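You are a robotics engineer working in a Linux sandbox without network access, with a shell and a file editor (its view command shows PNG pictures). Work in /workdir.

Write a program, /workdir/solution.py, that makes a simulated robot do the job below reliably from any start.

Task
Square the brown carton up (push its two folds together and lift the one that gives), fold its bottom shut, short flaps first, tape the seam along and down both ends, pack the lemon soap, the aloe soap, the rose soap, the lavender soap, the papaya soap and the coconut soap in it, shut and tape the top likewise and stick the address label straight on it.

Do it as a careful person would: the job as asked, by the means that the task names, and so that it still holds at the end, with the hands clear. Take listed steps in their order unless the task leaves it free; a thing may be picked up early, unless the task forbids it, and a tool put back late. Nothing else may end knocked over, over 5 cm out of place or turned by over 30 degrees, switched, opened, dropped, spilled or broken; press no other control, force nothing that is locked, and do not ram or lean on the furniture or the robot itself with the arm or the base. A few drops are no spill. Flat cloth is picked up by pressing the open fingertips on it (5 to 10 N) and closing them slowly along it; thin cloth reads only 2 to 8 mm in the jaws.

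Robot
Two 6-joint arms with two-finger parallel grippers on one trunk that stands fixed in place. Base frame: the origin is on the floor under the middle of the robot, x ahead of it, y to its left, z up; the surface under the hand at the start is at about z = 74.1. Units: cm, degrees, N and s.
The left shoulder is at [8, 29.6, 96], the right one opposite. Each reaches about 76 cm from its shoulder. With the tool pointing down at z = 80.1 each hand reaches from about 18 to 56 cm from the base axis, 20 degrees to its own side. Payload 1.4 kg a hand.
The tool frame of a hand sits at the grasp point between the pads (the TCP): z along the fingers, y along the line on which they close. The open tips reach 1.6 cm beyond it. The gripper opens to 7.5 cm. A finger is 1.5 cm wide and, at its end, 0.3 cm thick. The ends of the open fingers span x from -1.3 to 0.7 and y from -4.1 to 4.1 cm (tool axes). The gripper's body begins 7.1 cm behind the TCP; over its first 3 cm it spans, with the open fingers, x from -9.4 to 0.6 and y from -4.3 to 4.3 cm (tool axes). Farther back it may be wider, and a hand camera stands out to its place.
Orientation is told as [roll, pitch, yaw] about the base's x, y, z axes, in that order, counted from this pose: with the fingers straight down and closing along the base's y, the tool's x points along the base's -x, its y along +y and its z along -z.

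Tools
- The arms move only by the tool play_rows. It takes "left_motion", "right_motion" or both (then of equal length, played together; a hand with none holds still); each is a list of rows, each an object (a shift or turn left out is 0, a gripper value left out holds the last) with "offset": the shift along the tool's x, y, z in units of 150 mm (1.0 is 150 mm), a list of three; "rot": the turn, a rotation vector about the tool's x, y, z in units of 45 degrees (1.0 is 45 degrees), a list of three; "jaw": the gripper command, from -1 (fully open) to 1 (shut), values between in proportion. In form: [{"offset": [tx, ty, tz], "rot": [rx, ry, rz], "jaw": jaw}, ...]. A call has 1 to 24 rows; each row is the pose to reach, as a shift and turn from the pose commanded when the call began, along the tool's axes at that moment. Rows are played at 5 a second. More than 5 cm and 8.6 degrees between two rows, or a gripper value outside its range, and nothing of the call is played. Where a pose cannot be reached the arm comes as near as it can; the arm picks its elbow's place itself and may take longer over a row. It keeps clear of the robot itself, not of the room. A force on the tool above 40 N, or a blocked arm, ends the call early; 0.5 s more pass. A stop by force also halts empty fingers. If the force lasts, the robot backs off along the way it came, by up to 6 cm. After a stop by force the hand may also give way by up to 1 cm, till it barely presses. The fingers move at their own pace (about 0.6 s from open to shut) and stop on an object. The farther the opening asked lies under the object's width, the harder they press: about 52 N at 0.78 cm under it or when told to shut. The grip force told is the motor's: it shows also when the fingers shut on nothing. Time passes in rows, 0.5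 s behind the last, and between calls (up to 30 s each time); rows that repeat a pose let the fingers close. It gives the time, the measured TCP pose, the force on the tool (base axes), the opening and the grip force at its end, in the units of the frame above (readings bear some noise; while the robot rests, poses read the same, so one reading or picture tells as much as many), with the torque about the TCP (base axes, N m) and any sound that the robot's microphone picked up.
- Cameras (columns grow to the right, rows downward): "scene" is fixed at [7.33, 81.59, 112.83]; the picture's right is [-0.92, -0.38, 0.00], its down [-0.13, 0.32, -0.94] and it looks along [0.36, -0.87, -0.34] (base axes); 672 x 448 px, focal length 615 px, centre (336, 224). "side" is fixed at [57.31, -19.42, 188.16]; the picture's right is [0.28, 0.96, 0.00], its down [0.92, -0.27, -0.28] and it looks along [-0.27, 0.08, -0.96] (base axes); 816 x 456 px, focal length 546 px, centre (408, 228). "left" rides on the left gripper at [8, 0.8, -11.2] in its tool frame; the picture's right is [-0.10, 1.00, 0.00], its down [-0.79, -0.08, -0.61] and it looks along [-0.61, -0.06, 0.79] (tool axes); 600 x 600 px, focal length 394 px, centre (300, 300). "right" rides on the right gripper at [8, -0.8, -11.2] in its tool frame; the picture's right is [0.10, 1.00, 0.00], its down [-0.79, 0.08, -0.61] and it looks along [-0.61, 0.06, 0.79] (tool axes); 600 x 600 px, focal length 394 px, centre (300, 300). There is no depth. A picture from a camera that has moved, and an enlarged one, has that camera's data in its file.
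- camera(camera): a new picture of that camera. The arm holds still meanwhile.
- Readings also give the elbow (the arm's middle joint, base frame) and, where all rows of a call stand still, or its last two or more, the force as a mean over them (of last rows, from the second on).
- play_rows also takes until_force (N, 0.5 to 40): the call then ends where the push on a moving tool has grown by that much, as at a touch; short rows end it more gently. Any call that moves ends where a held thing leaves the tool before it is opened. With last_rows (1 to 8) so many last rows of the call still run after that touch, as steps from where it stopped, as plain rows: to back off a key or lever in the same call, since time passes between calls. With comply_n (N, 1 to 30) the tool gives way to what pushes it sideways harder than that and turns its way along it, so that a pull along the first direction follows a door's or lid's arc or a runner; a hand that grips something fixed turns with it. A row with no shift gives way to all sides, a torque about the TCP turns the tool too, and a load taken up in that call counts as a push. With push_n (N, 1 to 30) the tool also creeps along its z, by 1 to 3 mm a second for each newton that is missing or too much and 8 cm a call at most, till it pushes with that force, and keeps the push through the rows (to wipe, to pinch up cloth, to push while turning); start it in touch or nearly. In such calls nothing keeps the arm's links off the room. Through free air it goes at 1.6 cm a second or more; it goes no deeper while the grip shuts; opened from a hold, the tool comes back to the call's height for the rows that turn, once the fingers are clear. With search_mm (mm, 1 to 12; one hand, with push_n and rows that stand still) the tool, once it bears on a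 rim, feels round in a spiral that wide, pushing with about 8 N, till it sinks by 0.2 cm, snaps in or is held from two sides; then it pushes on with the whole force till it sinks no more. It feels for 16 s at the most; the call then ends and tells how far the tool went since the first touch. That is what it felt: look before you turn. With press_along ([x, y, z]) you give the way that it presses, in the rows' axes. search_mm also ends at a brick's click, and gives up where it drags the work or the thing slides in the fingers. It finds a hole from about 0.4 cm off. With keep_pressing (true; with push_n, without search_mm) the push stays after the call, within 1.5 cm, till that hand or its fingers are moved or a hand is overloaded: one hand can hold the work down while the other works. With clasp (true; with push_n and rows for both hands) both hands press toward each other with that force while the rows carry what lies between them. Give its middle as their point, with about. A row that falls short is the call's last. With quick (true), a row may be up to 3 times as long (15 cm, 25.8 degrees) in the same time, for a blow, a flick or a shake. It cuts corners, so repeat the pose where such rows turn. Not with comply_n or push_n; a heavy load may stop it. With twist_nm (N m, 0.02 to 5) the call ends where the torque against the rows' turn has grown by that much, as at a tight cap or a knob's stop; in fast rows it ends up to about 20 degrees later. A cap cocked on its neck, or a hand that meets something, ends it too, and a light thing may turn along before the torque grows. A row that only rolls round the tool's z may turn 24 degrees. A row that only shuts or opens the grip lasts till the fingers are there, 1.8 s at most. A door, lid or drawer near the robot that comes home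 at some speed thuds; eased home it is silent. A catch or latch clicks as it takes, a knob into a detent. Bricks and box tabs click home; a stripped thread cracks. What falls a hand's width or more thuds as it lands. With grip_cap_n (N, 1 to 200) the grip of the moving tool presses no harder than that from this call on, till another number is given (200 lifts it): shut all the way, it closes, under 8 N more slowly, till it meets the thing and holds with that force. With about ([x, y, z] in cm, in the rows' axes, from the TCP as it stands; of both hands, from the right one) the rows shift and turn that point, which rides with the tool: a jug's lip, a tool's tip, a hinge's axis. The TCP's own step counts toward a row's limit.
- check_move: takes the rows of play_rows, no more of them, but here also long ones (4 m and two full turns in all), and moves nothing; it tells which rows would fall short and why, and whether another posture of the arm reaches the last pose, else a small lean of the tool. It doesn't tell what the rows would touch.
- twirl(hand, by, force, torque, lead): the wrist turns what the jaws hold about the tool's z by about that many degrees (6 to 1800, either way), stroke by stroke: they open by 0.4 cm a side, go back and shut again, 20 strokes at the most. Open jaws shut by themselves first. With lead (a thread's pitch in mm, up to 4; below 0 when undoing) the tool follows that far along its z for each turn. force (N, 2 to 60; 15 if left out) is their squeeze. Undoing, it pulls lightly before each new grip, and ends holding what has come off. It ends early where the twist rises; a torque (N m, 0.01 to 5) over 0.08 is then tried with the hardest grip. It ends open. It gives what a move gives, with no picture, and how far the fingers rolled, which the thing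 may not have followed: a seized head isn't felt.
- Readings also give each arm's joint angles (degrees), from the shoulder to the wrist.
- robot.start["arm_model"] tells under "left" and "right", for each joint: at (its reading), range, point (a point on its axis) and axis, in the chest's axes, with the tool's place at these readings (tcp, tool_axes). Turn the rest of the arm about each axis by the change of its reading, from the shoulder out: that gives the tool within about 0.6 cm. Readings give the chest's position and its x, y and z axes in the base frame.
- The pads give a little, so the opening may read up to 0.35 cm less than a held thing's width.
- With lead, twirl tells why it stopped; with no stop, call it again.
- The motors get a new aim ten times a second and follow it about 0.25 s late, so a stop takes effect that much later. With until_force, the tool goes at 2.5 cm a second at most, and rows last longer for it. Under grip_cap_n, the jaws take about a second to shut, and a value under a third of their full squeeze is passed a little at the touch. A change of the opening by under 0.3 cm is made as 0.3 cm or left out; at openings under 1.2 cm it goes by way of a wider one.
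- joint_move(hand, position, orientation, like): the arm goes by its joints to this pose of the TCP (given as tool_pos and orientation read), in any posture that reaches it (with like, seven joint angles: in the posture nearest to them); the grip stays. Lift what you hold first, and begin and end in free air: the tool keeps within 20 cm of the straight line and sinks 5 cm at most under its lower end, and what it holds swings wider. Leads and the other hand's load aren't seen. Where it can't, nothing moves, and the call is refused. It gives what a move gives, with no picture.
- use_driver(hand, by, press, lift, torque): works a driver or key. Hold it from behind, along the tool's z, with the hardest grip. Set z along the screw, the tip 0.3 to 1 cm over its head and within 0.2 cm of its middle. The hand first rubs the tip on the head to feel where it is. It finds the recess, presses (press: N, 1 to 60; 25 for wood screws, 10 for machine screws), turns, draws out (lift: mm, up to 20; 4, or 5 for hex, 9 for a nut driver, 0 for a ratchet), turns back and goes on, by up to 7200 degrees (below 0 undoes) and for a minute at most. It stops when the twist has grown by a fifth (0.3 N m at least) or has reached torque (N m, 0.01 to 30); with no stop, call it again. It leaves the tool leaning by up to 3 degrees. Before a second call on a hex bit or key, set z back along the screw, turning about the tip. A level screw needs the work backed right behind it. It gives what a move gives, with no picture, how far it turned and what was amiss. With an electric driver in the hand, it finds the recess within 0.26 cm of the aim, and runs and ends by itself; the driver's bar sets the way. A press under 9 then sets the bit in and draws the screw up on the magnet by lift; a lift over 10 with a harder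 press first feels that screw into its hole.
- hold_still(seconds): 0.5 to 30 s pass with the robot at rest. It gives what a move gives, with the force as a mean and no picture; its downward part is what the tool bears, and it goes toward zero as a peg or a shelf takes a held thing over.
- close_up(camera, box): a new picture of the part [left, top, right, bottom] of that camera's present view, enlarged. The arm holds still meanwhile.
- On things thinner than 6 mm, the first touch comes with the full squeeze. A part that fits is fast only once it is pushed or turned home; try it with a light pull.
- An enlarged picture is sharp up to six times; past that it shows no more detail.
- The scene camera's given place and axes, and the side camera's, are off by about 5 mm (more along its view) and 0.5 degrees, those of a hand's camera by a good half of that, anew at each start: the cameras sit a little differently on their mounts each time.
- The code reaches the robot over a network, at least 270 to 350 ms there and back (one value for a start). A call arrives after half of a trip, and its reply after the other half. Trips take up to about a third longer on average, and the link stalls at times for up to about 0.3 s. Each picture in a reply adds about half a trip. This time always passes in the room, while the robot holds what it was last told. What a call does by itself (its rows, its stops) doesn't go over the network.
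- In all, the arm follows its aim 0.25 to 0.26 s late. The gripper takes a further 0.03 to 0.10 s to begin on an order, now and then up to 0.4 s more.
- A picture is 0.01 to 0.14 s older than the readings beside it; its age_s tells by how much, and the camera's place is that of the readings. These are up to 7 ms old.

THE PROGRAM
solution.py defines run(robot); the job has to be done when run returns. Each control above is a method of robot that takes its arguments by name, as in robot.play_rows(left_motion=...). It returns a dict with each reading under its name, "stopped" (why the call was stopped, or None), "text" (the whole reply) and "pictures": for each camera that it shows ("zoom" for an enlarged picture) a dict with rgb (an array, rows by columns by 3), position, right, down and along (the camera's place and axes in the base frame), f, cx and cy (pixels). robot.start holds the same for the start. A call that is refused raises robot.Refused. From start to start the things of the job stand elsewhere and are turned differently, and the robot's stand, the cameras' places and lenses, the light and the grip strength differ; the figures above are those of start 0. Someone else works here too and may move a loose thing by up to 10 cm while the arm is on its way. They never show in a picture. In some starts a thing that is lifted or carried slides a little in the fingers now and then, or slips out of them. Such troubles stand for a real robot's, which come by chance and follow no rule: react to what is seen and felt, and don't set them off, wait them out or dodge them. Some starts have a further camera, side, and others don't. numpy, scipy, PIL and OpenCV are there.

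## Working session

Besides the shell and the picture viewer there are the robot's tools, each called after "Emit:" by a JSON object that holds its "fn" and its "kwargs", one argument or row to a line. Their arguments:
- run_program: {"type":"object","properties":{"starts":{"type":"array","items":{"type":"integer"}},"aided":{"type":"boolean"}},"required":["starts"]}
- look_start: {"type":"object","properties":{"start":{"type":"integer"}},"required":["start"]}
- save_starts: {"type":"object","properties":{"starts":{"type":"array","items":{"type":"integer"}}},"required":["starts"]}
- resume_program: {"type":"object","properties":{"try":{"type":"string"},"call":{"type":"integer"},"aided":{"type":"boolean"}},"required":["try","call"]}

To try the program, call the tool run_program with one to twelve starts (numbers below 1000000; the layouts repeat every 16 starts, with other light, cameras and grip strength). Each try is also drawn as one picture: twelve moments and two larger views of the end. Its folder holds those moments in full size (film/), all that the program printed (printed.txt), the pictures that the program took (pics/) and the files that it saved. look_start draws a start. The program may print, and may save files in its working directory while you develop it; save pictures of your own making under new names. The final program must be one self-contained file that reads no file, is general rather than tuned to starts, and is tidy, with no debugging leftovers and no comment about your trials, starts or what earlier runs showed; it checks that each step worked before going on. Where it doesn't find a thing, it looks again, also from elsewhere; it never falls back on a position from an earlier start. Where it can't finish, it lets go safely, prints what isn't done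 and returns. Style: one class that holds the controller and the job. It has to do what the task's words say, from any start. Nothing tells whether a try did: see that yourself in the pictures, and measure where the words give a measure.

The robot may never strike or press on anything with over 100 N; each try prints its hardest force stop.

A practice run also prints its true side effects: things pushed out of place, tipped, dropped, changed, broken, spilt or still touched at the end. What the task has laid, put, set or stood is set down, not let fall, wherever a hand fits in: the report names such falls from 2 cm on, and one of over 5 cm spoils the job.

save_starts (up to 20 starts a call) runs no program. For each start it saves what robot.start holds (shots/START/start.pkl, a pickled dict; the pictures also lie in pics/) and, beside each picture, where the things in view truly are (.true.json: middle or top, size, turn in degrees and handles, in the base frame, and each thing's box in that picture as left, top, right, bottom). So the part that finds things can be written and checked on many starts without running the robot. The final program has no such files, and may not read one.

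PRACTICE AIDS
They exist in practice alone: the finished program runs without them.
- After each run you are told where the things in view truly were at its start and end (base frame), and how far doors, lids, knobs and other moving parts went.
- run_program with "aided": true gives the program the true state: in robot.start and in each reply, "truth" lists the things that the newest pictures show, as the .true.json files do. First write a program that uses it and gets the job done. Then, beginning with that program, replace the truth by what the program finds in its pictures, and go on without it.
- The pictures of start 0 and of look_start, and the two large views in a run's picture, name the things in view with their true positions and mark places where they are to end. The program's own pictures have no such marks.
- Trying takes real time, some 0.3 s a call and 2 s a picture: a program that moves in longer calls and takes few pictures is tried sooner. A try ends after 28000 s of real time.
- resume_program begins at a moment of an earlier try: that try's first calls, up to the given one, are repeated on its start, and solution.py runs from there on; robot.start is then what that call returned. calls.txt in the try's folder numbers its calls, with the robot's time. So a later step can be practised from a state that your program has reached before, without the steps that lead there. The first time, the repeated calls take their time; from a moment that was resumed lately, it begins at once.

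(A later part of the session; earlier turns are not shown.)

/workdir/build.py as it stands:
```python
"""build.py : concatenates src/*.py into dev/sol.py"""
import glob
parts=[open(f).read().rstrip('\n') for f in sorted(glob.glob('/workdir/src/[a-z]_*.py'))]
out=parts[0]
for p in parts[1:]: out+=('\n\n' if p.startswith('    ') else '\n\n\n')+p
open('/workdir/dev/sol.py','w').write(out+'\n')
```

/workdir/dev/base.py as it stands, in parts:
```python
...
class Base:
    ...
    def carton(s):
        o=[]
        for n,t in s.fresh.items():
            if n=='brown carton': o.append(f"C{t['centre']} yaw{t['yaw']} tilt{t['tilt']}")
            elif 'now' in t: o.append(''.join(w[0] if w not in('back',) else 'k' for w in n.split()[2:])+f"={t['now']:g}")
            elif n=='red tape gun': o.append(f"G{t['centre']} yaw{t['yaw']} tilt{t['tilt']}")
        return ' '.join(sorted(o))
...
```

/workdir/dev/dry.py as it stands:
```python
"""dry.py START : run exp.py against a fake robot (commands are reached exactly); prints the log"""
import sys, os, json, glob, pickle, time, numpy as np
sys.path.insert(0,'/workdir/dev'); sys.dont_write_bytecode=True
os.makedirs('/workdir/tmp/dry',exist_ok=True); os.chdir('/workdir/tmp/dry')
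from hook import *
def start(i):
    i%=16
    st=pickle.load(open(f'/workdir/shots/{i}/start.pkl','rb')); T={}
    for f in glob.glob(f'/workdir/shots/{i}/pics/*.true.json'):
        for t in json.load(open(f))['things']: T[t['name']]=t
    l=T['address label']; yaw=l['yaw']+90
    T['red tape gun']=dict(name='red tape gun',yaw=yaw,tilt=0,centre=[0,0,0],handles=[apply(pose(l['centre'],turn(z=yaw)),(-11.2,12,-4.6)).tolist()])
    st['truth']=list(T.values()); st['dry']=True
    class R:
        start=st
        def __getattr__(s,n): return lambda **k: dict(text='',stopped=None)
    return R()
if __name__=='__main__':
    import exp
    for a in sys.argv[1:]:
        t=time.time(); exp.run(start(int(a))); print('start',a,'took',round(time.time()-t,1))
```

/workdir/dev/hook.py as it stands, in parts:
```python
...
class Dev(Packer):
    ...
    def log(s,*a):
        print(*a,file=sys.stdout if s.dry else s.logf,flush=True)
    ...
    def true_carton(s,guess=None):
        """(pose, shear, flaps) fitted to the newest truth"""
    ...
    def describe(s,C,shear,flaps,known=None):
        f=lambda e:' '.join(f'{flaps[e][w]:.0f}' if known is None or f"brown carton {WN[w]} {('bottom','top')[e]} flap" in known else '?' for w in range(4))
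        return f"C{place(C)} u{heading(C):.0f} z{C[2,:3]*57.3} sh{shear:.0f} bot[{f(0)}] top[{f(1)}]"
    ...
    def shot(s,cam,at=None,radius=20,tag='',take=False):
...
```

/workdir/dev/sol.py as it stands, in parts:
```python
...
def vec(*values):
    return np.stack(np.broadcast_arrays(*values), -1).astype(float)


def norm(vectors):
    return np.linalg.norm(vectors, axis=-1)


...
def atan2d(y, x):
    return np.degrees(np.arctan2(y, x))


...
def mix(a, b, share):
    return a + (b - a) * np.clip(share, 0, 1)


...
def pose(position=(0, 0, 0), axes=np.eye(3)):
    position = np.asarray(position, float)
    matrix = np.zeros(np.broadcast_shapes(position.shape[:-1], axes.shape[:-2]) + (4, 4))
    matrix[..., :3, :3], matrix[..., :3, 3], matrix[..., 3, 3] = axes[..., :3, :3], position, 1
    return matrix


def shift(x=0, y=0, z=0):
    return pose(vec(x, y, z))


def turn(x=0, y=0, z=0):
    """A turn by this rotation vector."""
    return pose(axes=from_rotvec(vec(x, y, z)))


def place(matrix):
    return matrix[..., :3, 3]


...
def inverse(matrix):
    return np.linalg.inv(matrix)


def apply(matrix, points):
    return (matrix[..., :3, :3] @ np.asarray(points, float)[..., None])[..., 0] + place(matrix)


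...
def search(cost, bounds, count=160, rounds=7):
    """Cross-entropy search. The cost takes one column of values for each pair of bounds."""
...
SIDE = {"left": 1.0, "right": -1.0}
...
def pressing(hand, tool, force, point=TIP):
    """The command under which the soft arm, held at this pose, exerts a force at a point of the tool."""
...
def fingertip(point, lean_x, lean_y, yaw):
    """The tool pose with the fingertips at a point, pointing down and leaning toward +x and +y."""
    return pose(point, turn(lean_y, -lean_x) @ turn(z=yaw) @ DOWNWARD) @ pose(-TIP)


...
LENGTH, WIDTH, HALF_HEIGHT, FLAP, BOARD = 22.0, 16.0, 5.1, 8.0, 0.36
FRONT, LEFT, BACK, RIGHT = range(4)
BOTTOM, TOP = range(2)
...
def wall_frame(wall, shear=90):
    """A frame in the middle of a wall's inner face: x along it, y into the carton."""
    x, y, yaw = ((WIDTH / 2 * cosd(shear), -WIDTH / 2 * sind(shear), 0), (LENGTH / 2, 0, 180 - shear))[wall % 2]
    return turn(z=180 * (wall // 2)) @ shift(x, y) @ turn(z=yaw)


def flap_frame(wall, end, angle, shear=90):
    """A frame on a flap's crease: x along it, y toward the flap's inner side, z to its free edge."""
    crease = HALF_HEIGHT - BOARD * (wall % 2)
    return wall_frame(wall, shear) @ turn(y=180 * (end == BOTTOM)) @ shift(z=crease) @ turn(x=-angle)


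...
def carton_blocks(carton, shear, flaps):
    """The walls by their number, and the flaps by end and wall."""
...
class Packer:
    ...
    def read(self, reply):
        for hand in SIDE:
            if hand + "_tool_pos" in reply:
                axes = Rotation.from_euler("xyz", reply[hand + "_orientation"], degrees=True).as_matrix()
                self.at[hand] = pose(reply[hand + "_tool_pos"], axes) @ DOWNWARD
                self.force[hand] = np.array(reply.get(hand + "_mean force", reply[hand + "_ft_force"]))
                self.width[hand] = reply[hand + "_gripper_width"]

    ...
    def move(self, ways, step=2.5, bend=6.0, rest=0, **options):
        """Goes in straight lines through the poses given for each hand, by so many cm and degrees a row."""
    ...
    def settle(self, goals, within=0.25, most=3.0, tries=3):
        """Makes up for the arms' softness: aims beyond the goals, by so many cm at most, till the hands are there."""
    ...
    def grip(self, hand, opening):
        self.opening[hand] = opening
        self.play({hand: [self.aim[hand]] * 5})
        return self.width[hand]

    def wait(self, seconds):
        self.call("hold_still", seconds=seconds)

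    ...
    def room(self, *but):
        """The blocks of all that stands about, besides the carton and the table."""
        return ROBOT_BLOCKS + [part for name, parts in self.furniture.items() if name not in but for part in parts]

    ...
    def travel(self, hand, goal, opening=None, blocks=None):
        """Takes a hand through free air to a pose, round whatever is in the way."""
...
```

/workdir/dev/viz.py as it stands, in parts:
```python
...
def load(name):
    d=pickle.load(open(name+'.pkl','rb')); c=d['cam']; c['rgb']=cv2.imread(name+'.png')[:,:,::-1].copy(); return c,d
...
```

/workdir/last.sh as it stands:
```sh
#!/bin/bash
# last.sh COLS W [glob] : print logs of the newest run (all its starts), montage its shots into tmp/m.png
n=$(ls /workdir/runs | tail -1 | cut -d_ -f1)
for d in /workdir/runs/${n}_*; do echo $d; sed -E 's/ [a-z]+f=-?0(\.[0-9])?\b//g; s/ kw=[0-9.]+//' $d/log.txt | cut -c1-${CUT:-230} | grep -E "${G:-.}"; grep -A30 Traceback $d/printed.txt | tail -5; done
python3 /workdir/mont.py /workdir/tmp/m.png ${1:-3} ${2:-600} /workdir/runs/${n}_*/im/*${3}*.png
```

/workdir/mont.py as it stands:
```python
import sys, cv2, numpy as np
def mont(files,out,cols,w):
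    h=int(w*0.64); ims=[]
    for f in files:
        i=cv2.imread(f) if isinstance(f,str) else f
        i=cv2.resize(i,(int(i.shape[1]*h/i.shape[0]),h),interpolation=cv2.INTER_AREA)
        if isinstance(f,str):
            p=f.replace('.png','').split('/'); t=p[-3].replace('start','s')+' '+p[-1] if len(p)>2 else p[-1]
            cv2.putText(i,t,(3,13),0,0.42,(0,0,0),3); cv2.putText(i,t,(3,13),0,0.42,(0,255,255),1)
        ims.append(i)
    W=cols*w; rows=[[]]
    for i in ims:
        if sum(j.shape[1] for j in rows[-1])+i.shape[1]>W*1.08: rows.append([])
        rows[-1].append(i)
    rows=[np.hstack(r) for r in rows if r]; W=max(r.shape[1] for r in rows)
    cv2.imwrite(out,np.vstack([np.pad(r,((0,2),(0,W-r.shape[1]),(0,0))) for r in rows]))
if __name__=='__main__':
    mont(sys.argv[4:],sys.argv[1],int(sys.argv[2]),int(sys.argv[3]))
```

```bash
cd /workdir && ./last.sh 4 450
```

```text
/workdir/runs/035_start9
C[43.7 -5.6 87.2] u148 z[ -0.1   0.  -57.3] sh86 bot[0 -0 1 16] top[0 -0 -0 0]
#43 t133 run<run |L [43.4 6.6 97.9] e[1.8 -0.7 2.7] F[1 0 6] w0.3 
#44 shot scene : C[44.2 -5.1 87.6] u149 z[  0.1  -2.9 -57.2] sh86 bot[0 -0 -4 16] top[? -0 -0 ?] 
fold 3 [ 3.8 21.9 22.5 92.9  2.6 16.1 16.4 92.7] 0.3
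#45 t137 travel<crease_short_flap |R [58. -9.8 104.1] e[-0.3 -0.1 0.6] F[-2 -1 -1] w0.0 
#46 t139 crease_short_flap<run |R [57.9 -9.7 98.6] e[0.2 -0.2 -0.4] F[3 1 1] w0.0 
#47 t142 crease_short_flap<run |R [53.2 -6.5 99.2] e[2.2 -1.5 1.4] F[2 -2 2] w0.0 |L [43.3 6.3 98. ] e[0.4 -0.4 1.9] F[-1 2 5] w0.3 
#48 shot scene pushed: C[41.7 -3.  87.2] u148 z[  0.   -0.  -57.3] sh63 bot[0 -0 -9 23] top[? ? 1 1] 
#49 t144 settle<crease_short_flap |R [53.2 -6.5 99.2] e[3.2 -1.8 2.3] F[5 -3 2] w0.0 
#50 t145 settle<crease_short_flap |R [53.2 -6.5 99.2] e[3.2 -1.7 2.4] F[3 -2 1] w0.0 
#51 t146 settle<crease_short_flap |R [53.2 -6.5 99.2] e[3.2 -1.6 2.5] F[3 -3 3] w0.0 
#52 t148 crease_short_flap<run |R [53.5 -6.3 99.1] e[2.5 -0.2 5.5] F[0 -2 8] w0.0 |L [43.4 6.4 97.9] e[1.7 -0.9 2.6] F[1 2 8] w0.3 
#53 shot scene 90: C[41.9 -2.8 87.2] u148 z[  0.   -0.1 -57.3] sh62 bot[0 -0 -10 23] top[? ? 3 1] 
#54 t151 crease_short_flap<run |R [56.8 -8.2 93.3] e[1.3 1.9 4. ] F[-1 1 7] w0.0 |L [43.4 7.1 97.7] e[4.4 -1.7 3.8] F[3 -1 4] w0.3 
#55 shot scene bent: C[44.6 -4.6 87.1] u149 z[  0.1  -0.3 -57.3] sh87 bot[0 -0 -8 63] top[? ? ? -0] 
#56 hold_still 
#57 t165 crease_short_flap<run |R [51.4 -6.2 103.7] e[0.1 -0.5 0.7] F[-3 -1 -1] w0.0 |L [43. 6.4 97.9] e[1.3 -0.9 2.7] F[-1 0 8] w0.3 
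#58 hold_still 
#59 shot side free: C[42.5 -4.5 87.2] u147 z[  0.1  -0.3 -57.3] sh78 bot[0 -0 -9 36] top[? ? -0 ?] 
fold 1 [-3.6 48.6 20.9 59.1  0.1 50.  -6.3 16.2] 10.8
#60 t173 travel<crease_short_flap |R [32.5 5.6 104.2] e[-0.2 0.1 1.3] F[0 0 1] w0.0 
#61 t175 crease_short_flap<run |R [32.9 5.1 99.5] e[-0.1 0. 1.2] F[0 0 1] w0.0 
#62 t177 crease_short_flap<run |R [36.3 0. 97.6] e[-1.2 1.1 -0.2] F[-3 2 1] w0.0 |L [43.3 6.8 97.9] e[2.8 -1.4 3.3] F[0 0 8] w0.3 
#63 shot scene pushed: C[46.8 -6.2 87.5] u149 z[  0.1  -2.8 -57.2] sh108 bot[-11 10 -6 36] top[? -0 -1 ?] 
#64 t180 crease_short_flap<run |R [35.4 -1.6 92.9] e[-0.6 0.2 0. ] F[-3 -1 0] w0.0 |L [43.5 6.9 97.9] e[1.9 -0.4 2.7] F[0 0 6] w0.3 
#65 shot scene 90: C[47.3 -5.9 87.7] u150 z[ -0.1  -3.7 -57.2] sh107 bot[-10 2 -4 ?] top[-1 -0 -0 ?] 
#66 t183 crease_short_flap<run |R [32.5 1.5 87.6] e[0.1 -0.5 0.6] F[0 -2 0] w0.0 |L [43.5 6.5 98. ] e[-0.2 0.9 1.1] F[-2 2 5] w0.3 
#67 shot scene bent: C[44.9 -5.3 87.6] u150 z[  0.1  -2.8 -57.2] sh90 bot[-1 1 -6 35] top[-1 -0 -0 ?] 
#68 hold_still 
#69 t208 crease_short_flap<run |R [36.1 -0.7 101.6] e[-0.7 0.5 -0.8] F[-2 0 -1] w0.0 |L [43.7 6.8 97.9] e[2.1 -0.5 2.7] F[1 1 4] w0.3 
#70 hold_still 
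#71 shot side free: C[46.9 -5.9 87.8] u151 z[  0.   -4.9 -57.1] sh103 bot[-7 4 -3 35] top[? -0 -2 ?] 
#72 shot scene : C[46.9 -5.9 87.8] u151 z[  0.   -4.9 -57.1] sh103 bot[-7 4 -3 35] top[? -0 -2 ?] 
```

View /workdir/tmp/m.png

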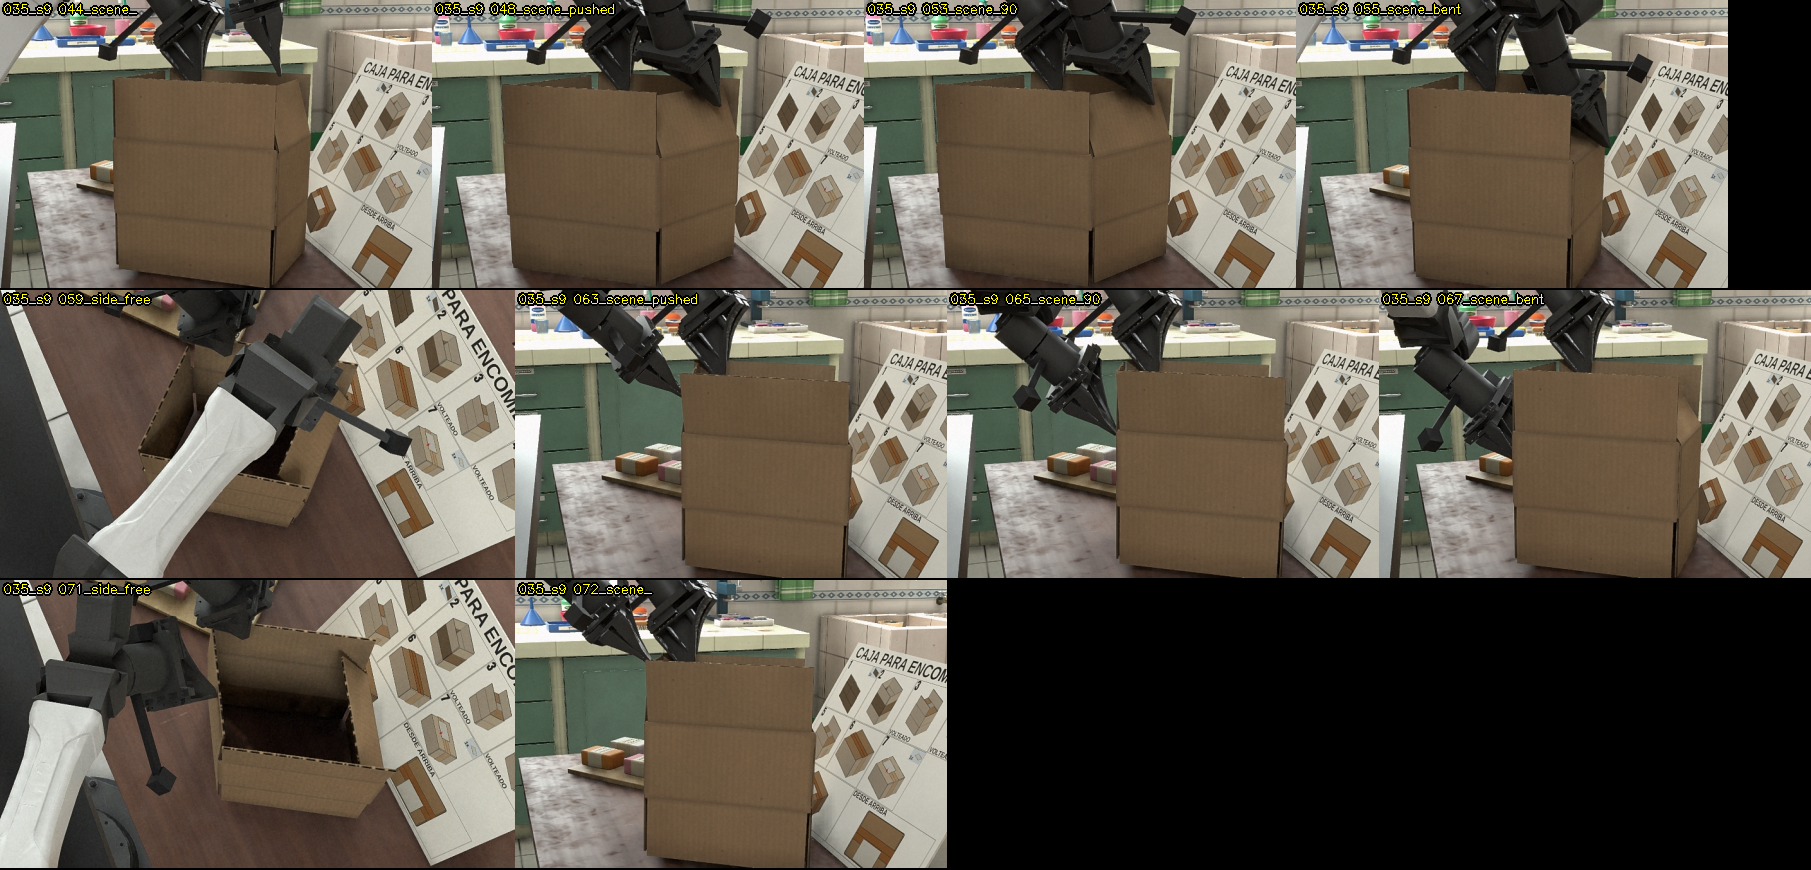

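```bash
cd /workdir
cat > src/h_flaps.py <<'E'
    # Flaps

    def plan_pinch(self, hand, end, wall, cartons, shears, angles, other=None):
        """The best grip on a flap, in the flap's frame, for taking it through these states of the carton."""
        flaps = self.flaps.tolist()
        flaps[end][wall] = angles
        panels = carton_blocks(cartons, shears, flaps)
        del panels[end, wall]
        frames = cartons @ flap_frame(wall, end, angles, shears)

        def grasp(along, lean, flip):
            return shift(along, -BOARD / 2, 6.2) @ turn(y=180 + lean) @ turn(z=180 * (flip > 0))

        def cost(along, lean, flip):
            tools = frames @ grasp(along, lean, flip)
            above = frames[0] @ shift(z=5) @ grasp(along, lean, flip)
            return (self.risk(hand, tools, self.room(), list(panels.values()), other)
                    + self.risk(hand, above, self.room()) + np.abs(lean[:, 0]) / 60)

        values, risk = search(cost, [(-5, 5), (-50, 50), (-1, 1)])
        self.log('pinch', wall, values, round(risk, 1))
        return grasp(*values)

    def take_flap(self, hand, end, wall, grasp):
        frame = self.carton @ flap_frame(wall, end, self.flaps[end, wall], self.shear)
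        self.travel(hand, frame @ shift(z=5) @ grasp, 6)
        self.move({hand: frame @ grasp}, step=1.5)
        self.settle({hand: frame @ grasp}, within=0.5, tries=1)
        return self.grip(hand, 0) > 0.12

    def leave_flap(self, hand):
        self.aim[hand] = self.at[hand]
        self.grip(hand, 4)
        self.move({hand: shift(z=2) @ self.aim[hand] @ shift(z=-5)})

    def plan_fold(self, hand, end, wall, track, alongs, other=None):
        """The way on which a closed hand bends a flap in. The track's points lie inward and up from the crease."""
        inward, up = np.array(track, float).T
        flaps = self.flaps.tolist()
        flaps[end][wall] = np.maximum(atan2d(inward, up) + 7, self.flaps[end, wall])
        panels = carton_blocks(self.carton, self.shear, flaps)
        touched = [panels.pop((end, wall)), panels.pop(wall)]
        crease = self.carton @ flap_frame(wall, end, 0, self.shear)
        reach = place(self.carton) - vec(6, 30 * SIDE[hand], 0)
        share = np.linspace(0, 1, len(track))

        def way(along, *values):
            lean_x, lean_y, yaw = (mix(a, b, share) for a, b in zip(values[:3], values[3:]))
            return fingertip(apply(crease, vec(along, inward, up)), lean_x, lean_y, atan2d(reach[1], reach[0]) + yaw)

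        def cost(*values):
            change = norm(vec(*values[1:4]) - vec(*values[4:]))[:, 0]
            return self.risk(hand, way(*values), self.room() + list(panels.values()), touched, other) + change / 30

        values, risk = search(cost, [alongs] + [(-50, 50), (-50, 50), (-100, 100)] * 2)
        self.log('fold', wall, values, round(risk, 1))
        return way(*values)

    def crease_short_flap(self, hand, end, wall, hold=10):
        self.opening[hand] = 0
        inward = (self.carton @ flap_frame(wall, end, 0, self.shear))[:3, 1]
        track = [(2.5, 10), (2.5, 6), (4, 4), (5, 2), (5, 0), (4.5, -2), (3.6, -4), (2.2, -5.5)]
        way = self.plan_fold(hand, end, wall, track, (-3, 3))
        self.travel(hand, way[0])
        self.move({hand: way[1:5]}, step=1.5)
        self.shot('scene', tag='90')
        self.move({hand: pressing(hand, way[5:], np.outer([0, 1, 2], -inward))}, step=1)
        self.shot('scene', tag='bent')
        self.wait(hold)
        self.move({hand: [*way[:3:-1], shift(z=9) @ way[3]]})
        self.wait(1)
        self.shot('side', tag='free', take=True)
E
cat > dev/exp.py <<'E'
from hook import *
def run(robot):
    s=Dev(robot,('031_start9',27))
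    s.fresh=pickle.load(open('/workdir/runs/031_start9/st/27.pkl','rb'))['fresh']
    s.carton,s.shear,s.flaps=s.true_carton(); s.log(s.describe(s.carton,s.shear,s.flaps))
    held=inverse(s.carton@flap_frame(BACK,BOTTOM,0,s.shear))@s.at['left']
    L=lambda sh:s.carton@flap_frame(BACK,BOTTOM,0,sh)@held
    park=fingertip((30,30,s.table+26),20,0,0)
    sh=np.array([s.shear,110,135,90,90,90]); an=np.array([0,0,0,0,30,55]); o=L(sh); o[4:]=park
    s.opening['right']=0
    g=s.plan_pinch('right',BOTTOM,RIGHT,s.carton,sh,an,o)
    R=lambda sh,a,w=RIGHT:s.carton@flap_frame(w,BOTTOM,a,sh)@g
    s.take_flap('right',BOTTOM,RIGHT,g); s.shot('scene',tag='pinched')
    sh=np.linspace(s.shear,140,12); s.move({'left':L(sh),'right':R(sh,0)}); s.shot('side',tag='135'); s.wait(5)
    sh=np.linspace(140,90,12); s.move({'left':L(sh),'right':R(sh,0)}); s.shear=90
    s.leave_flap('left'); s.travel('left',park); s.shot('scene',tag='90')
    s.move({'right':R(90,np.linspace(0,55,11))}); s.shot('scene',tag='55'); s.wait(3)
    s.move({'right':R(90,np.linspace(55,32,5))}); s.leave_flap('right'); s.flaps[0,RIGHT]=32; s.shot('side',tag='free',take=True)
    s.opening['right']=0
    g=s.plan_pinch('right',BOTTOM,LEFT,s.carton,90,np.array([0,30,55]))
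    s.take_flap('right',BOTTOM,LEFT,g)
    s.move({'right':R(s.shear,np.linspace(0,55,11),LEFT)}); s.shot('scene',tag='55'); s.wait(3)
    s.move({'right':R(s.shear,np.linspace(55,32,5),LEFT)}); s.leave_flap('right'); s.flaps[0,LEFT]=32; s.shot('side',tag='free',take=True)
    s.crease_short_flap('right',BOTTOM,LEFT)
    if s.dry: s.flaps[0,1]=85
    s.crease_short_flap('right',BOTTOM,RIGHT,hold=20)
E
python3 dev/dry.py 9
```

```text
C[42.5 -4.7 87.2] u149 z[ -0.3  -0.  -57.3] sh78 bot[0 -0 2 -0] top[0 0 0 0]
pinch 3 [  3.1 -50.   -0.5] 89.5
#28 t0 travel<take_flap |R [54.1 -8.2 103.2] q[19. 25. 73. 35. 69. -19.] 
#29 t0 take_flap<run |R [54.1 -8.2 98.2] q[19. 25. 84. 24. 69. -19.] 
#30 t0 grip<take_flap |R [54.1 -8.2 98.2] q[19. 25. 84. 24. 69. -19.] 
  !! margin right -30.0 [ 15.4  63.9  13.8 106.   40.3 -95.1]Traceback (most recent call last):
  File "/workdir/dev/dry.py", line 21, in <module>
    t=time.time(); exp.run(start(int(a))); print('start',a,'took',round(time.time()-t,1))
                   ~~~~~~~^^^^^^^^^^^^^^^
  File "/workdir/dev/exp.py", line 14, in run
    sh=np.linspace(s.shear,140,12); s.move({'left':L(sh),'right':R(sh,0)}); s.shot('side',tag='135'); s.wait(5)
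                                    ~~~~~~^^^^^^^^^^^^^^^^^^^^^^^^^^^^^^^^
  File "/workdir/dev/sol.py", line 313, in move
    return self.play({hand: path + path[-1:] * rest for hand, path in paths.items()}, **options)
           ~~~~~~~~~^^^^^^^^^^^^^^^^^^^^^^^^^^^^^^^^^^^^^^^^^^^^^^^^^^^^^^^^^^^^^^^^^^^^^^^^^^^^
  File "/workdir/dev/hook.py", line 44, in play
    ok=super().play(paths,**kw); r=s.last
  File "/workdir/dev/sol.py", line 288, in play
    raise RuntimeError(f"the {hand} arm can't reach that far")
RuntimeError: the right arm can't reach that far
```

```bash
cd /workdir && python3 - <<'E'
p='dev/exp.py'; s=open(p).read()
s=s.replace('''    park=''','''    s.carton=pose((36,-1,s.table+13.1),turn(z=-39)@s.carton)
    s.move({'left':[shift(z=3)@s.aim['left'],shift(z=3)@L(s.shear),L(s.shear)]}); s.settle({'left':L(s.shear)},tries=1); s.shot('scene',take=True)
    held=inverse(s.carton@flap_frame(BACK,BOTTOM,0,s.shear))@s.at['left']
    park=''')
s=s.replace("""    s.opening['right']=0
    g=s.plan_pinch('right',BOTTOM,LEFT""","""    s.travel('right',fingertip((30,-30,s.table+26),20,0,0)); s.opening['left']=0
    g=s.plan_pinch('left',BOTTOM,LEFT""")
a,b=s.split("    s.take_flap('right',BOTTOM,LEFT,g)")
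b=b.replace("'right'","'left'").replace("'left',BOTTOM,RIGHT","'right',BOTTOM,RIGHT").replace("    if s.dry","    s.travel('left',park)\n    if s.dry")
open(p,'w').write(a+"    s.take_flap('left',BOTTOM,LEFT,g)"+b)
E
python3 dev/dry.py 9
```

```text
C[42.5 -4.7 87.2] u149 z[ -0.3  -0.  -57.3] sh78 bot[0 -0 2 -0] top[0 0 0 0]
#28 t0 run |L [42. 7.1 98. ] q[27. 15. 91. 45. 67. -36.] 
pinch 3 [ -0.7 -27.4  -0.7] 2.6
#30 t0 travel<take_flap |R [39. -11.6 103.1] q[32. 10. 84. 61. 101. 21.] 
#31 t0 take_flap<run |R [39. -11.6 98.1] q[32. 9. 96. 50. 101. 21.] 
#32 t0 grip<take_flap |R [39. -11.6 98.1] q[32. 9. 96. 50. 101. 21.] 
#34 t0 run |L [36.9 13.5 98. ] q[20. -0. 108. 46. 64. -42.] |R [39.6 -12. 98.1] q[24. 12. 91. 56. 71. -42.] 
#36 hold_still 
#37 t0 run |L [41.6 8.7 98. ] q[25. 13. 94. 45. 66. -38.] |R [39.1 -11.7 98.1] q[30. 8. 98. 48. 95. 9.] 
#38 t0 grip<leave_flap |L [41.6 8.7 98. ] q[25. 13. 94. 45. 66. -38.] 
#39 t0 leave_flap<run |L [40.5 11.5 104. ] q[21. 10. 84. 60. 64. -41.] 
#40 t0 travel<run |L [29.2 30. 101.4] q[-0. -17. 111. 66. 90. 0.] 
#42 t0 run |R [37.4 -6.9 95.6] q[56. 37. 77. 73. 149. 26.] 
#44 hold_still 
#45 t0 run |R [38. -8.6 97.2] q[48. 21. 87. 58. 130. 16.] 
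#46 t0 grip<leave_flap |R [38. -8.6 97.2] q[48. 21. 87. 58. 130. 16.] 
#47 t0 leave_flap<run |R [35. -7.1 103. ] q[53. 21. 74. 76. 130. 22.] 
#49 t0 travel<run |R [29.2 -30. 101.4] q[0. -17. 111. 66. 90. -0.] 
pinch 1 [ 2.7 50.  -0.1] 120.0
#51 t0 travel<take_flap |L [29.6 8.7 103. ] q[71. 3. 111. 67. 140. -88.] 
#52 t0 take_flap<run |L [29.6 8.7 98. ] q[71. 6. 120. 55. 140. -88.] 
#53 t0 grip<take_flap |L [29.6 8.7 98. ] q[71. 6. 120. 55. 140. -88.] 
  !! margin left -21.6 [ 71.   48.9  76.8 109.6 139.4 -89.4]Traceback (most recent call last):
  File "/workdir/dev/dry.py", line 21, in <module>
    t=time.time(); exp.run(start(int(a))); print('start',a,'took',round(time.time()-t,1))
                   ~~~~~~~^^^^^^^^^^^^^^^
  File "/workdir/dev/exp.py", line 25, in run
    s.move({'left':R(s.shear,np.linspace(0,55,11),LEFT)}); s.shot('scene',tag='55'); s.wait(3)
    ~~~~~~^^^^^^^^^^^^^^^^^^^^^^^^^^^^^^^^^^^^^^^^^^^^^^^
  File "/workdir/dev/sol.py", line 313, in move
    return self.play({hand: path + path[-1:] * rest for hand, path in paths.items()}, **options)
           ~~~~~~~~~^^^^^^^^^^^^^^^^^^^^^^^^^^^^^^^^^^^^^^^^^^^^^^^^^^^^^^^^^^^^^^^^^^^^^^^^^^^^
  File "/workdir/dev/hook.py", line 44, in play
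    ok=super().play(paths,**kw); r=s.last
  File "/workdir/dev/sol.py", line 288, in play
    raise RuntimeError(f"the {hand} arm can't reach that far")
RuntimeError: the left arm can't reach that far
```

```bash
cd /workdir && python3 - <<'E'
p='dev/exp.py'; s=open(p).read()
a,b=s.split("    s.travel('right',fingertip((30,-30,s.table+26),20,0,0)); ")
b=b.replace("    s.travel('left',park)\n","").replace("'left'","'right'")
open(p,'w').write((a+"    "+b).replace('turn(z=-39)','turn(z=-27)').replace('(36,-1,','(36,-5,'))
E
python3 dev/dry.py 9 | grep -v '^#'
```

```text
C[42.5 -4.7 87.2] u149 z[ -0.3  -0.  -57.3] sh78 bot[0 -0 2 -0] top[0 0 0 0]
pinch 3 [ -2.9 -15.5  -0.1] 0.7
pinch 1 [ 2.8 17.   0.2] 2.8
fold 1 [ -3.   10.9  15.3 -97.5  10.5  14.9 -97.8] 0.0
fold 3 [ 0.7 12.  10.6 70.1  7.4  4.  68.8] 0.3
start 9 took 2.4
```

Emit:
{"fn": "resume_program", "kwargs": {
  "try": "031_start9",
  "call": 27,
  "aided": true
}}

```text
start 9: the program ran to its end; ended at 203 s after 52 calls; force stops 0; side effects: none; picture: runs/036_start9/film.png
truly, at the start (base frame, cm): brown carton middle [39.3, -3.3, 74.2], turned -87.0 degrees; lemon soap middle [47.9, 20.5, 76.7], turned 42.0 degrees; brown carton inside top [34.9, -3.5, 82.4], turned -87.0 degrees; aloe soap middle [54.1, 26.2, 76.7], turned 42.0 degrees; rose soap middle [40.7, 28.4, 76.7], turned 42.0 degrees; lavender soap middle [46.9, 34.0, 76.7], turned 42.0 degrees; papaya soap middle [33.5, 36.3, 76.7], turned 42.0 degrees; coconut soap middle [39.7, 41.9, 76.7], turned 42.0 degrees; address label middle [46.0, -53.9, 82.6], turned -87.0 degrees; brown carton left bottom flap middle [30.4, -0.7, 74.9], turned to 0.0 degrees (shut 90.0, open 0.0); brown carton front bottom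 flap middle [30.2, -3.7, 74.2], turned to 0.0 degrees (shut 90.0, open 0.0); soap board middle [44.2, 30.8, 74.6], turned 42.0 degrees; brown carton left wall middle [39.2, -0.2, 74.9], turned to 2.0 degrees (shut 90.0, open 0.0); brown carton back bottom flap middle [31.1, -19.7, 75.2], turned to 0.0 degrees (shut 90.0, open 0.0); brown carton left top flap middle [47.9, 0.2, 74.9], turned to 0.0 degrees (shut 90.0, open 0.0); brown carton back wall middle [40.2, -19.2, 75.2], turned to 178.0 degrees (shut 90.0, open 0.0)
truly, at the end (base frame, cm): brown carton middle [26.0, -0.9, 87.2], turned -72.0 degrees; lemon soap middle [47.9, 20.5, 76.7], turned 42.0 degrees; brown carton inside top [33.7, 1.7, 91.6], turned -72.0 degrees; aloe soap middle [54.1, 26.2, 76.7], turned 42.0 degrees; rose soap middle [40.7, 28.4, 76.7], turned 42.0 degrees; lavender soap middle [46.9, 34.0, 76.7], turned 42.0 degrees; coconut soap middle [39.7, 41.9, 76.7], turned 42.0 degrees; address label middle [46.0, -53.9, 82.6], turned -87.0 degrees; brown carton right bottom flap middle [36.6, -6.9, 95.1], turned to 37.1 degrees (shut 90.0, open 0.0); brown carton back bottom flap middle [41.7, 3.6, 96.3], turned to 0.6 degrees (shut 90.0, open 0.0); brown carton front bottom flap middle [26.0, -0.9, 96.3], turned to 0.3 degrees (shut 90.0, open 0.0); brown carton right wall middle [37.3, -9.3, 87.2], turned to 87.7 degrees (shut 90.0, open 0.0); brown carton left bottom flap middle [31.5, 8.2, 92.9], turned to 75.2 degrees (shut 90.0, open 0.0); brown carton back wall middle [41.7, 3.6, 87.2], turned to 92.3 degrees (shut 90.0, open 0.0); brown carton left wall middle [30.4, 12.0, 87.2], turned to 87.7 degrees (shut 90.0, open 0.0); brown carton right top flap middle [37.3, -9.3,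 78.4], turned to -0.0 degrees (shut 90.0, open 0.0)
truly, parts that move: brown carton left bottom flap turns from 90 (shut) to 0 (open) degrees: 0 at the start, -0.8 to 125.2 on the way, 75.2 at the end; brown carton front bottom flap turns from 90 (shut) to 0 (open) degrees: 0 at the start, 0 to 0.3 on the way, 0.3 at the end; brown carton left wall turns from 90 (shut) to 0 (open) degrees: 2 at the start, 2 to 135 on the way, 87.7 at the end; brown carton back bottom flap turns from 90 (shut) to 0 (open) degrees: 0 at the start, 0 to 3.9 on the way, 0.6 at the end; brown carton left top flap turns from 90 (shut) to 0 (open) degrees: 0 at the start, 0 to 0 on the way, -0 at the end; brown carton back wall turns from 90 (shut) to 0 (open) degrees: 178 at the start, 45 to 178 on the way, 92.3 at the end; brown carton right bottom flap turns from 90 (shut) to 0 (open) degrees: -0 at the start, -2.5 to 64.9 on the way, 37.1 at the end; brown carton right wall turns from 90 (shut) to 0 (open) degrees: 78.4 at the start, 77.6 to 135 on the way, 87.7 at the end
```

```bash
cd /workdir && ./last.sh 5 360
```

```text
/workdir/runs/036_start9
C[42.5 -4.7 87.2] u149 z[ -0.3  -0.  -57.3] sh78 bot[0 -0 2 -0] top[0 0 0 0]
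#28 t72 run<run |L [40.7 3.9 98.4] e[0.5 -0.3 0.4] F[1 0 2] w0.3 
#29 t73 settle<run |L [40.6 4.2 98.2] e[0.8 -0.4 0.6] F[2 -1 5] w0.3 
#30 shot scene : C[37.  -5.2 87.3] u122 z[ -0.4  -0.2 -57.3] sh78 bot[0 -0 4 -0] top[? -0 0 ?] 
pinch 3 [ -3.  -15.3  -0.3] 0.7
#31 t77 travel<take_flap |R [40.2 -16.1 103.5] e[0.1 -0.5 0.3] F[0 0 0] w6.0 
#32 t79 take_flap<run |R [40.2 -15.8 98.2] e[0.2 -0.1 -0.1] F[2 1 1] w6.0 
#33 t81 grip<take_flap |R [40.1 -15.6 98.2] e[0.1 0. -0.1] F[1 1 1] w0.3 
#34 shot scene pinched: C[36.9 -5.4 87.2] u122 z[ -0.3  -0.  -57.3] sh79 bot[0 -0 4 -1] top[? ? 0 -0] 
#35 t85 run<run |L [34.5 8.7 98.3] e[0.3 -0.6 0.2] F[1 -2 2] w0.3 |R [42.6 -17.5 98.3] e[0.1 -0. 0. ] F[-1 1 -3] w0.3 
#36 shot side 135: C[37.  -5.5 87.4] u123 z[ -0.7   1.7 -57.3] sh135 bot[0 -0 1 -2] top[? ? ? -0] 
#37 hold_still 
#38 t95 run<run |L [40. 5.4 98.2] e[0.1 -0.2 0.1] F[0 0 -1] w0.3 |R [40.6 -16.2 98.4] e[0.2 -0. 0.1] F[1 1 0] w0.3 
#39 t97 grip<leave_flap |L [39.9 5.5 98.2] e[-0.1 0.1 -0.1] F[-1 1 -1] w4.0 
#40 t98 leave_flap<run |L [38.2 7.9 103.2] e[-0. 0. -1.] F[-2 0 -1] w4.0 
#41 t101 travel<run |L [29.3 29.8 101.8] e[0.1 -0.2 0.4] F[0 -1 1] w4.0 
#42 shot scene 90: C[37.2 -5.6 87.3] u121 z[ -0.8   0.3 -57.3] sh91 bot[0 -0 1 -1] top[1 ? ? -0] 
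#43 t104 run<run |R [37.5 -11.7 96. ] e[-0.1 0.2 0.2] F[0 -1 0] w0.3 
#44 shot scene 55: C[37.2 -5.1 87.5] u122 z[ -1.4  -0.  -57.3] sh91 bot[0 -0 1 51] top[1 ? ? -0] 
#45 hold_still 
#46 t111 run<run |R [38.6 -13.4 97. ] e[-0. 0. -0.4] F[-1 0 1] w0.3 
#47 t113 grip<leave_flap |R [38.5 -13.4 97.1] e[-0.1 -0.1 0.1] F[0 0 -1] w4.0 
#48 t114 leave_flap<run |R [36.1 -12.2 103.1] e[0. -0.3 -0. ] F[0 -1 -1] w4.0 
#49 shot side free: C[37.1 -5.4 87.2] u121 z[  0.   -0.1 -57.3] sh91 bot[0 -0 1 27] top[? ? ? -0] 
pinch 1 [ 2.7 17.6  1. ] 1.5
#50 t118 travel<take_flap |R [29. 2.3 104.4] e[0.1 -0.4 1.3] F[0 1 1] w6.0 
#51 t120 take_flap<run |R [29. 2.4 98.7] e[0.1 -0.3 0.6] F[2 1 1] w6.0 
#52 t121 settle<take_flap |R [28.9 2.7 98.6] e[-0. -0.3 1. ] F[0 0 1] w6.0 
#53 t123 grip<take_flap |R [28.9 2.8 98.5] e[-0.1 -0.2 1. ] F[0 0 0] w0.3 
#54 t126 run<run |R [32.1 -1.9 96.6] e[0.4 -0.2 1. ] F[1 0 0] w0.3 
#55 shot scene 55: C[37.8 -5.9 87.3] u120 z[  0.9  -0.  -57.3] sh91 bot[0 51 1 27] top[1 -0 ? ?] 
#56 hold_still 
#57 t132 run<run |R [30.9 -0.2 97.8] e[0.1 -0.1 0.5] F[0 0 0] w0.3 
#58 t135 grip<leave_flap |R [30.8 -0.2 97.7] e[-0.1 -0. -0. ] F[0 0 0] w4.0 
#59 t136 leave_flap<run |R [30.7 -3.2 103.3] e[-0.3 0.1 -0.5] F[-1 0 -2] w4.0 
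#60 shot side free: C[37.7 -5.9 87.2] u122 z[ -0.    0.  -57.3] sh91 bot[0 27 1 27] top[? -0 ? ?] 
fold 1 [ -2.4  13.2  13.6 -98.7  13.2  13.5 -98.3] 0.0
#61 t140 travel<crease_short_flap |R [34.5 2.3 103.8] e[-0.3 -0.2 0.3] F[-1 -2 -1] w0.0 
#62 t143 crease_short_flap<run |R [36.1 0.6 95.3] e[0.1 0.2 1.8] F[0 0 4] w0.0 
#63 shot scene 90: C[35.9 -3.8 87.1] u107 z[ -0.1  -0.1 -57.3] sh90 bot[0 82 1 27] top[? -0 3 ?] 
#64 t146 crease_short_flap<run |R [34.9 3.6 90.1] e[0.9 0. 1.9] F[0 -1 2] w0.0 
#65 shot scene bent: C[35.5 -1.9 87.1] u109 z[ -0.2   0.1 -57.3] sh90 bot[0 125 1 27] top[1 -0 1 ?] 
#66 hold_still 
#67 t160 crease_short_flap<run |R [35.8 0.4 104.9] e[-0.3 -0. 0.5] F[-2 -1 -1] w0.0 
#68 hold_still 
#69 shot side free: C[35.6 -2.6 87.2] u110 z[ -0.1  -0.  -57.3] sh90 bot[0 75 1 21] top[? ? 1 ?] 
fold 3 [ 0.1 17.5  1.9 69.3  3.9  2.9 64.6] 0.5
#71 t170 travel<crease_short_flap |R [38. -11.1 104.1] e[-0.2 -0.2 0.6] F[0 -1 0] w0.0 
#72 t173 crease_short_flap<run |R [37.8 -8.7 95.4] e[0.2 -0.2 1.9] F[0 -1 2] w0.0 
#73 shot scene 90: C[34.6  0.3 87.1] u109 z[ -0.1   0.  -57.3] sh88 bot[0 75 1 46] top[1 ? 1 -0] 
#74 t176 crease_short_flap<run |R [40.1 -12.3 92.9] e[1.3 -0.1 4.8] F[-2 -3 17] w0.0 
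#75 shot scene bent: C[36.1 -1.3 88.8] u110 z[ 10.6   0.4 -56.3] sh88 bot[0 75 1 64] top[-6 ? 8 -0] 
#76 hold_still 
#77 t201 crease_short_flap<run |R [37.2 -8.7 104.9] e[-0.3 -0.2 0.5] F[1 -1 0] w0.0 
#78 hold_still 
#79 shot side free: C[33.9  1.4 87.2] u108 z[ -0.1  -0.  -57.3] sh88 bot[0 75 1 37] top[? ? ? ?] 
```

View /workdir/tmp/m.png

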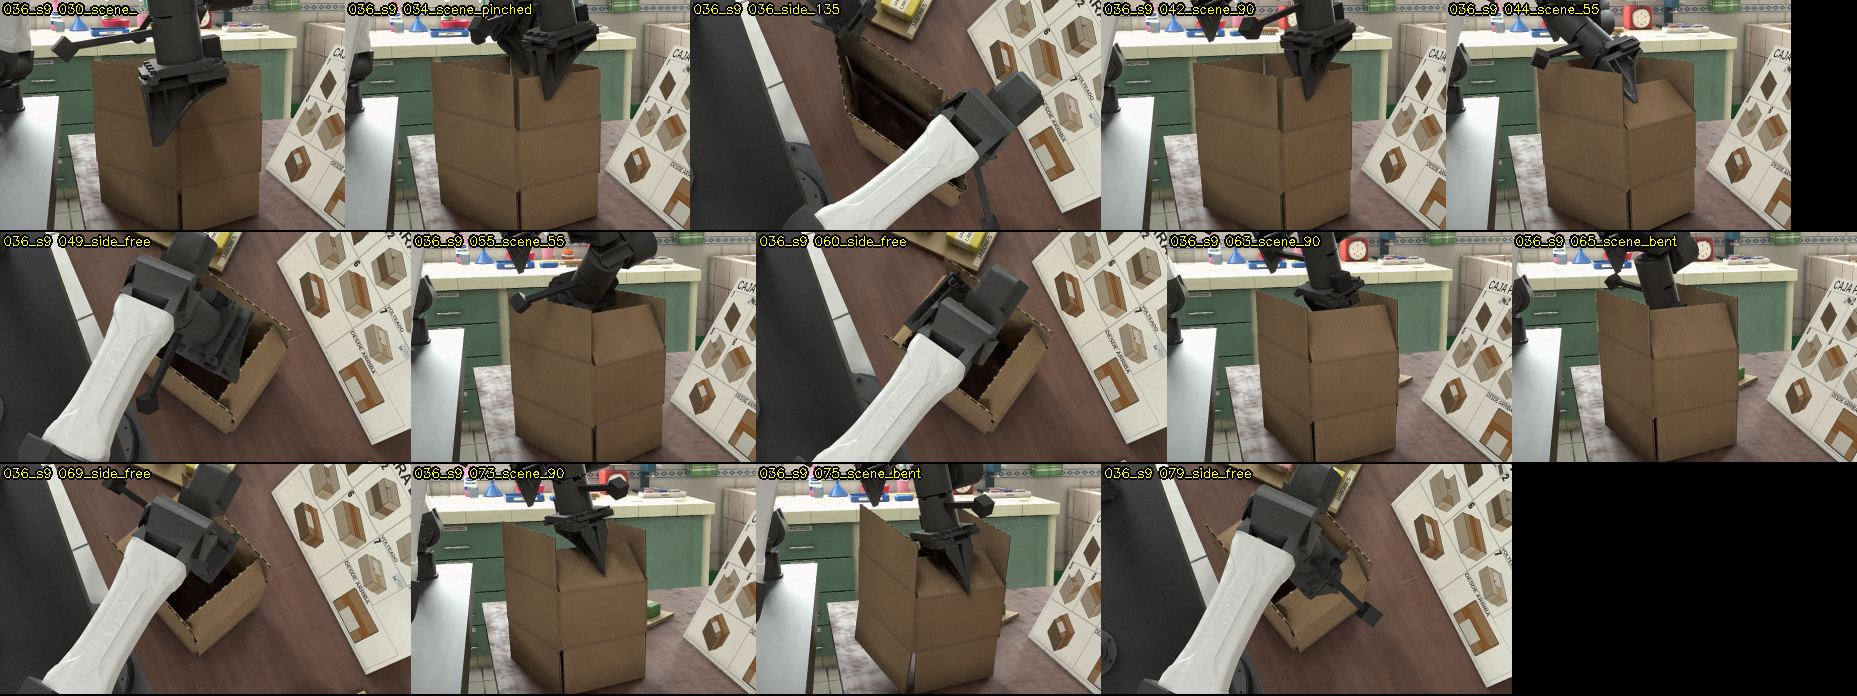

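```bash
cd /workdir
python3 - <<'E'
p='src/h_flaps.py'; s=open(p).read()
s=s[:s.index('    def plan_fold(')]+'''    def share_out(self, walls):
        """Which hand takes which of two opposite walls."""
        leftward = [place(self.carton @ wall_frame(wall))[1] for wall in walls]
        return {"left": walls[np.argmax(leftward)], "right": walls[np.argmin(leftward)]}

    def plan_folds(self, end, walls, track, along=4):
        """The ways on which both hands bend two flaps in. The track's points lie inward and up from the creases."""
        inward, up = np.array(track, float).T
        flaps = self.flaps.tolist()
        for wall in walls.values():
            flaps[end][wall] = np.maximum(atan2d(inward, up) + 7, self.flaps[end, wall])
        panels = list(carton_blocks(self.carton, self.shear, flaps).values())
        share = np.linspace(0, 1, len(track))

        def way(hand, along, *values):
            reach = place(self.carton) - vec(6, 30 * SIDE[hand], 0)
            lean_x, lean_y, yaw = (mix(a, a + b, share) for a, b in zip(values[:3], values[3:]))
            points = apply(self.carton @ flap_frame(walls[hand], end, 0, self.shear), vec(along, inward, up))
            return fingertip(points, lean_x, lean_y, atan2d(reach[1], reach[0]) + yaw)

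        def cost(*values):
            left, right = way("left", *values[:7]), way("right", *values[7:])
            return (self.risk("left", left, self.room(), panels, right) + self.risk("right", right, self.room(), panels, left)
                    + norm(vec(*values[4:7], *values[11:]))[:, 0] / 30 + np.abs(values[0] + values[7])[:, 0])

        bounds = [(-size, size) for size in (along, 45, 45, 100, 25, 25, 15)]
        values, risk = search(cost, bounds * 2, rounds=12)
        self.log('folds', walls, values, round(risk, 1))
        return {"left": way("left", *values[:7]), "right": way("right", *values[7:])}

    def push(self, end, walls, ways, forces, **options):
        """Moves both hands along ways while they push inward by these forces."""
        return self.move({hand: pressing(hand, ways[hand], np.outer(forces, (self.carton @ wall_frame(wall))[:3, 1]))
                          for hand, wall in walls.items()}, **options)

    def crease_short_flaps(self, end, hold=15):
        self.opening.update(left=0, right=0)
        walls = self.share_out((LEFT, RIGHT))
        track = [(1, 10), (1, 6), (3.5, 5), (5, 2.5), (5, 0), (4.5, -2), (3.5, -3.5), (2, -4.5)]
        ways = self.plan_folds(end, walls, track)
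        for hand in ("right", "left"):
            self.travel(hand, ways[hand][0])
        self.push(end, walls, ways, [0, 0, 2, 1, 0, -1, -2, -3], step=1)
        self.shot('scene', tag='bent')
        self.wait(hold)
        self.move({hand: [*way[:3:-1], shift(z=9) @ way[3]] for hand, way in ways.items()})
        self.flaps[end, [LEFT, RIGHT]] = 80
        self.wait(1)
        self.shot('side', tag='free', take=True)

    def crease_long_flaps(self, end, hold=10):
        walls = self.share_out((FRONT, BACK))
        track = [(-3, 10), (-2.5, 5.5), (0, 5.5), (2, 5.3), (4, 4.5), (5, 2.5), (5.5, 0.3)]
        ways = self.plan_folds(end, walls, track, 6)
        for hand in ("right", "left"):
            self.travel(hand, ways[hand][0])
        self.push(end, walls, {hand: way[:5] for hand, way in ways.items()}, [0, 0, 4, 5, 4], step=1)
        self.shot('scene', tag='pushed')
        self.wait(3)
        self.shot('side', tag='pushed')
        self.push(end, walls, {hand: way[5:] for hand, way in ways.items()}, [2, 0], step=1)
        self.shot('scene', tag='bent')
'''
open(p,'w').write(s)
E
cat > dev/exp.py <<'E'
from hook import *
def run(robot):
    s=Dev(robot,('036_start9',60))
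    s.crease_short_flaps(BOTTOM)
    s.crease_long_flaps(BOTTOM)
E
python3 dev/dry.py 9
```

```text
folds {'left': 1, 'right': 3} [ -2.1  27.3 -42.9 -78.1  -4.3 -24.6  15.    2.   13.3  16.4  48.    6.8 -13.7  15. ] 5.1
#61 t0 travel<crease_short_flaps |R [44.2 -14.1 103.3] q[24. 20. 69. 72. 81. -60.] 
#62 t0 travel<crease_short_flaps |L [33.7 5. 102.8] q[44. -18. 126. 22. 79. -78.] 
#64 t0 push<crease_short_flaps |L [33.8 5. 86.6] q[31. 11. 158. -53. 52. -55.] |R [44.2 -14.2 89.2] q[33. 21. 104. 37. 102. -68.] 
#66 hold_still 
#67 t0 crease_short_flaps<run |L [35.9 1.8 104.1] q[41. -12. 123. 12. 70. -69.] |R [42.1 -10.5 104.9] q[34. 20. 67. 74. 90. -58.] 
#68 hold_still 
folds {'left': 2, 'right': 0} [  3.   18.9 -45.   40.8  -2.9   2.7   5.1  -2.9  12.4  43.1  37.5   0.6  -2.8  -5. ] 0.3
#70 t0 travel<crease_long_flaps |R [26.4 -10.6 103.2] q[32. -23. 118. 48. 62. -33.] 
#71 t0 travel<crease_long_flaps |L [44.7 3.6 103.2] q[21. 20. 82. 40. 57. 25.] 
#72 t0 push<crease_long_flaps |L [36.5 -1. 97.8] q[31. 13. 103. 27. 59. 36.] |R [34.5 -6. 99.1] q[32. -6. 117. 28. 65. -31.] 
#74 hold_still 
#76 t0 push<crease_long_flaps |L [37.5 -0.9 93.6] q[32. 15. 110. 16. 65. 38.] |R [33.6 -6. 93.6] q[33. -0. 121. 24. 65. -29.] 
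start 9 took 3.3
```

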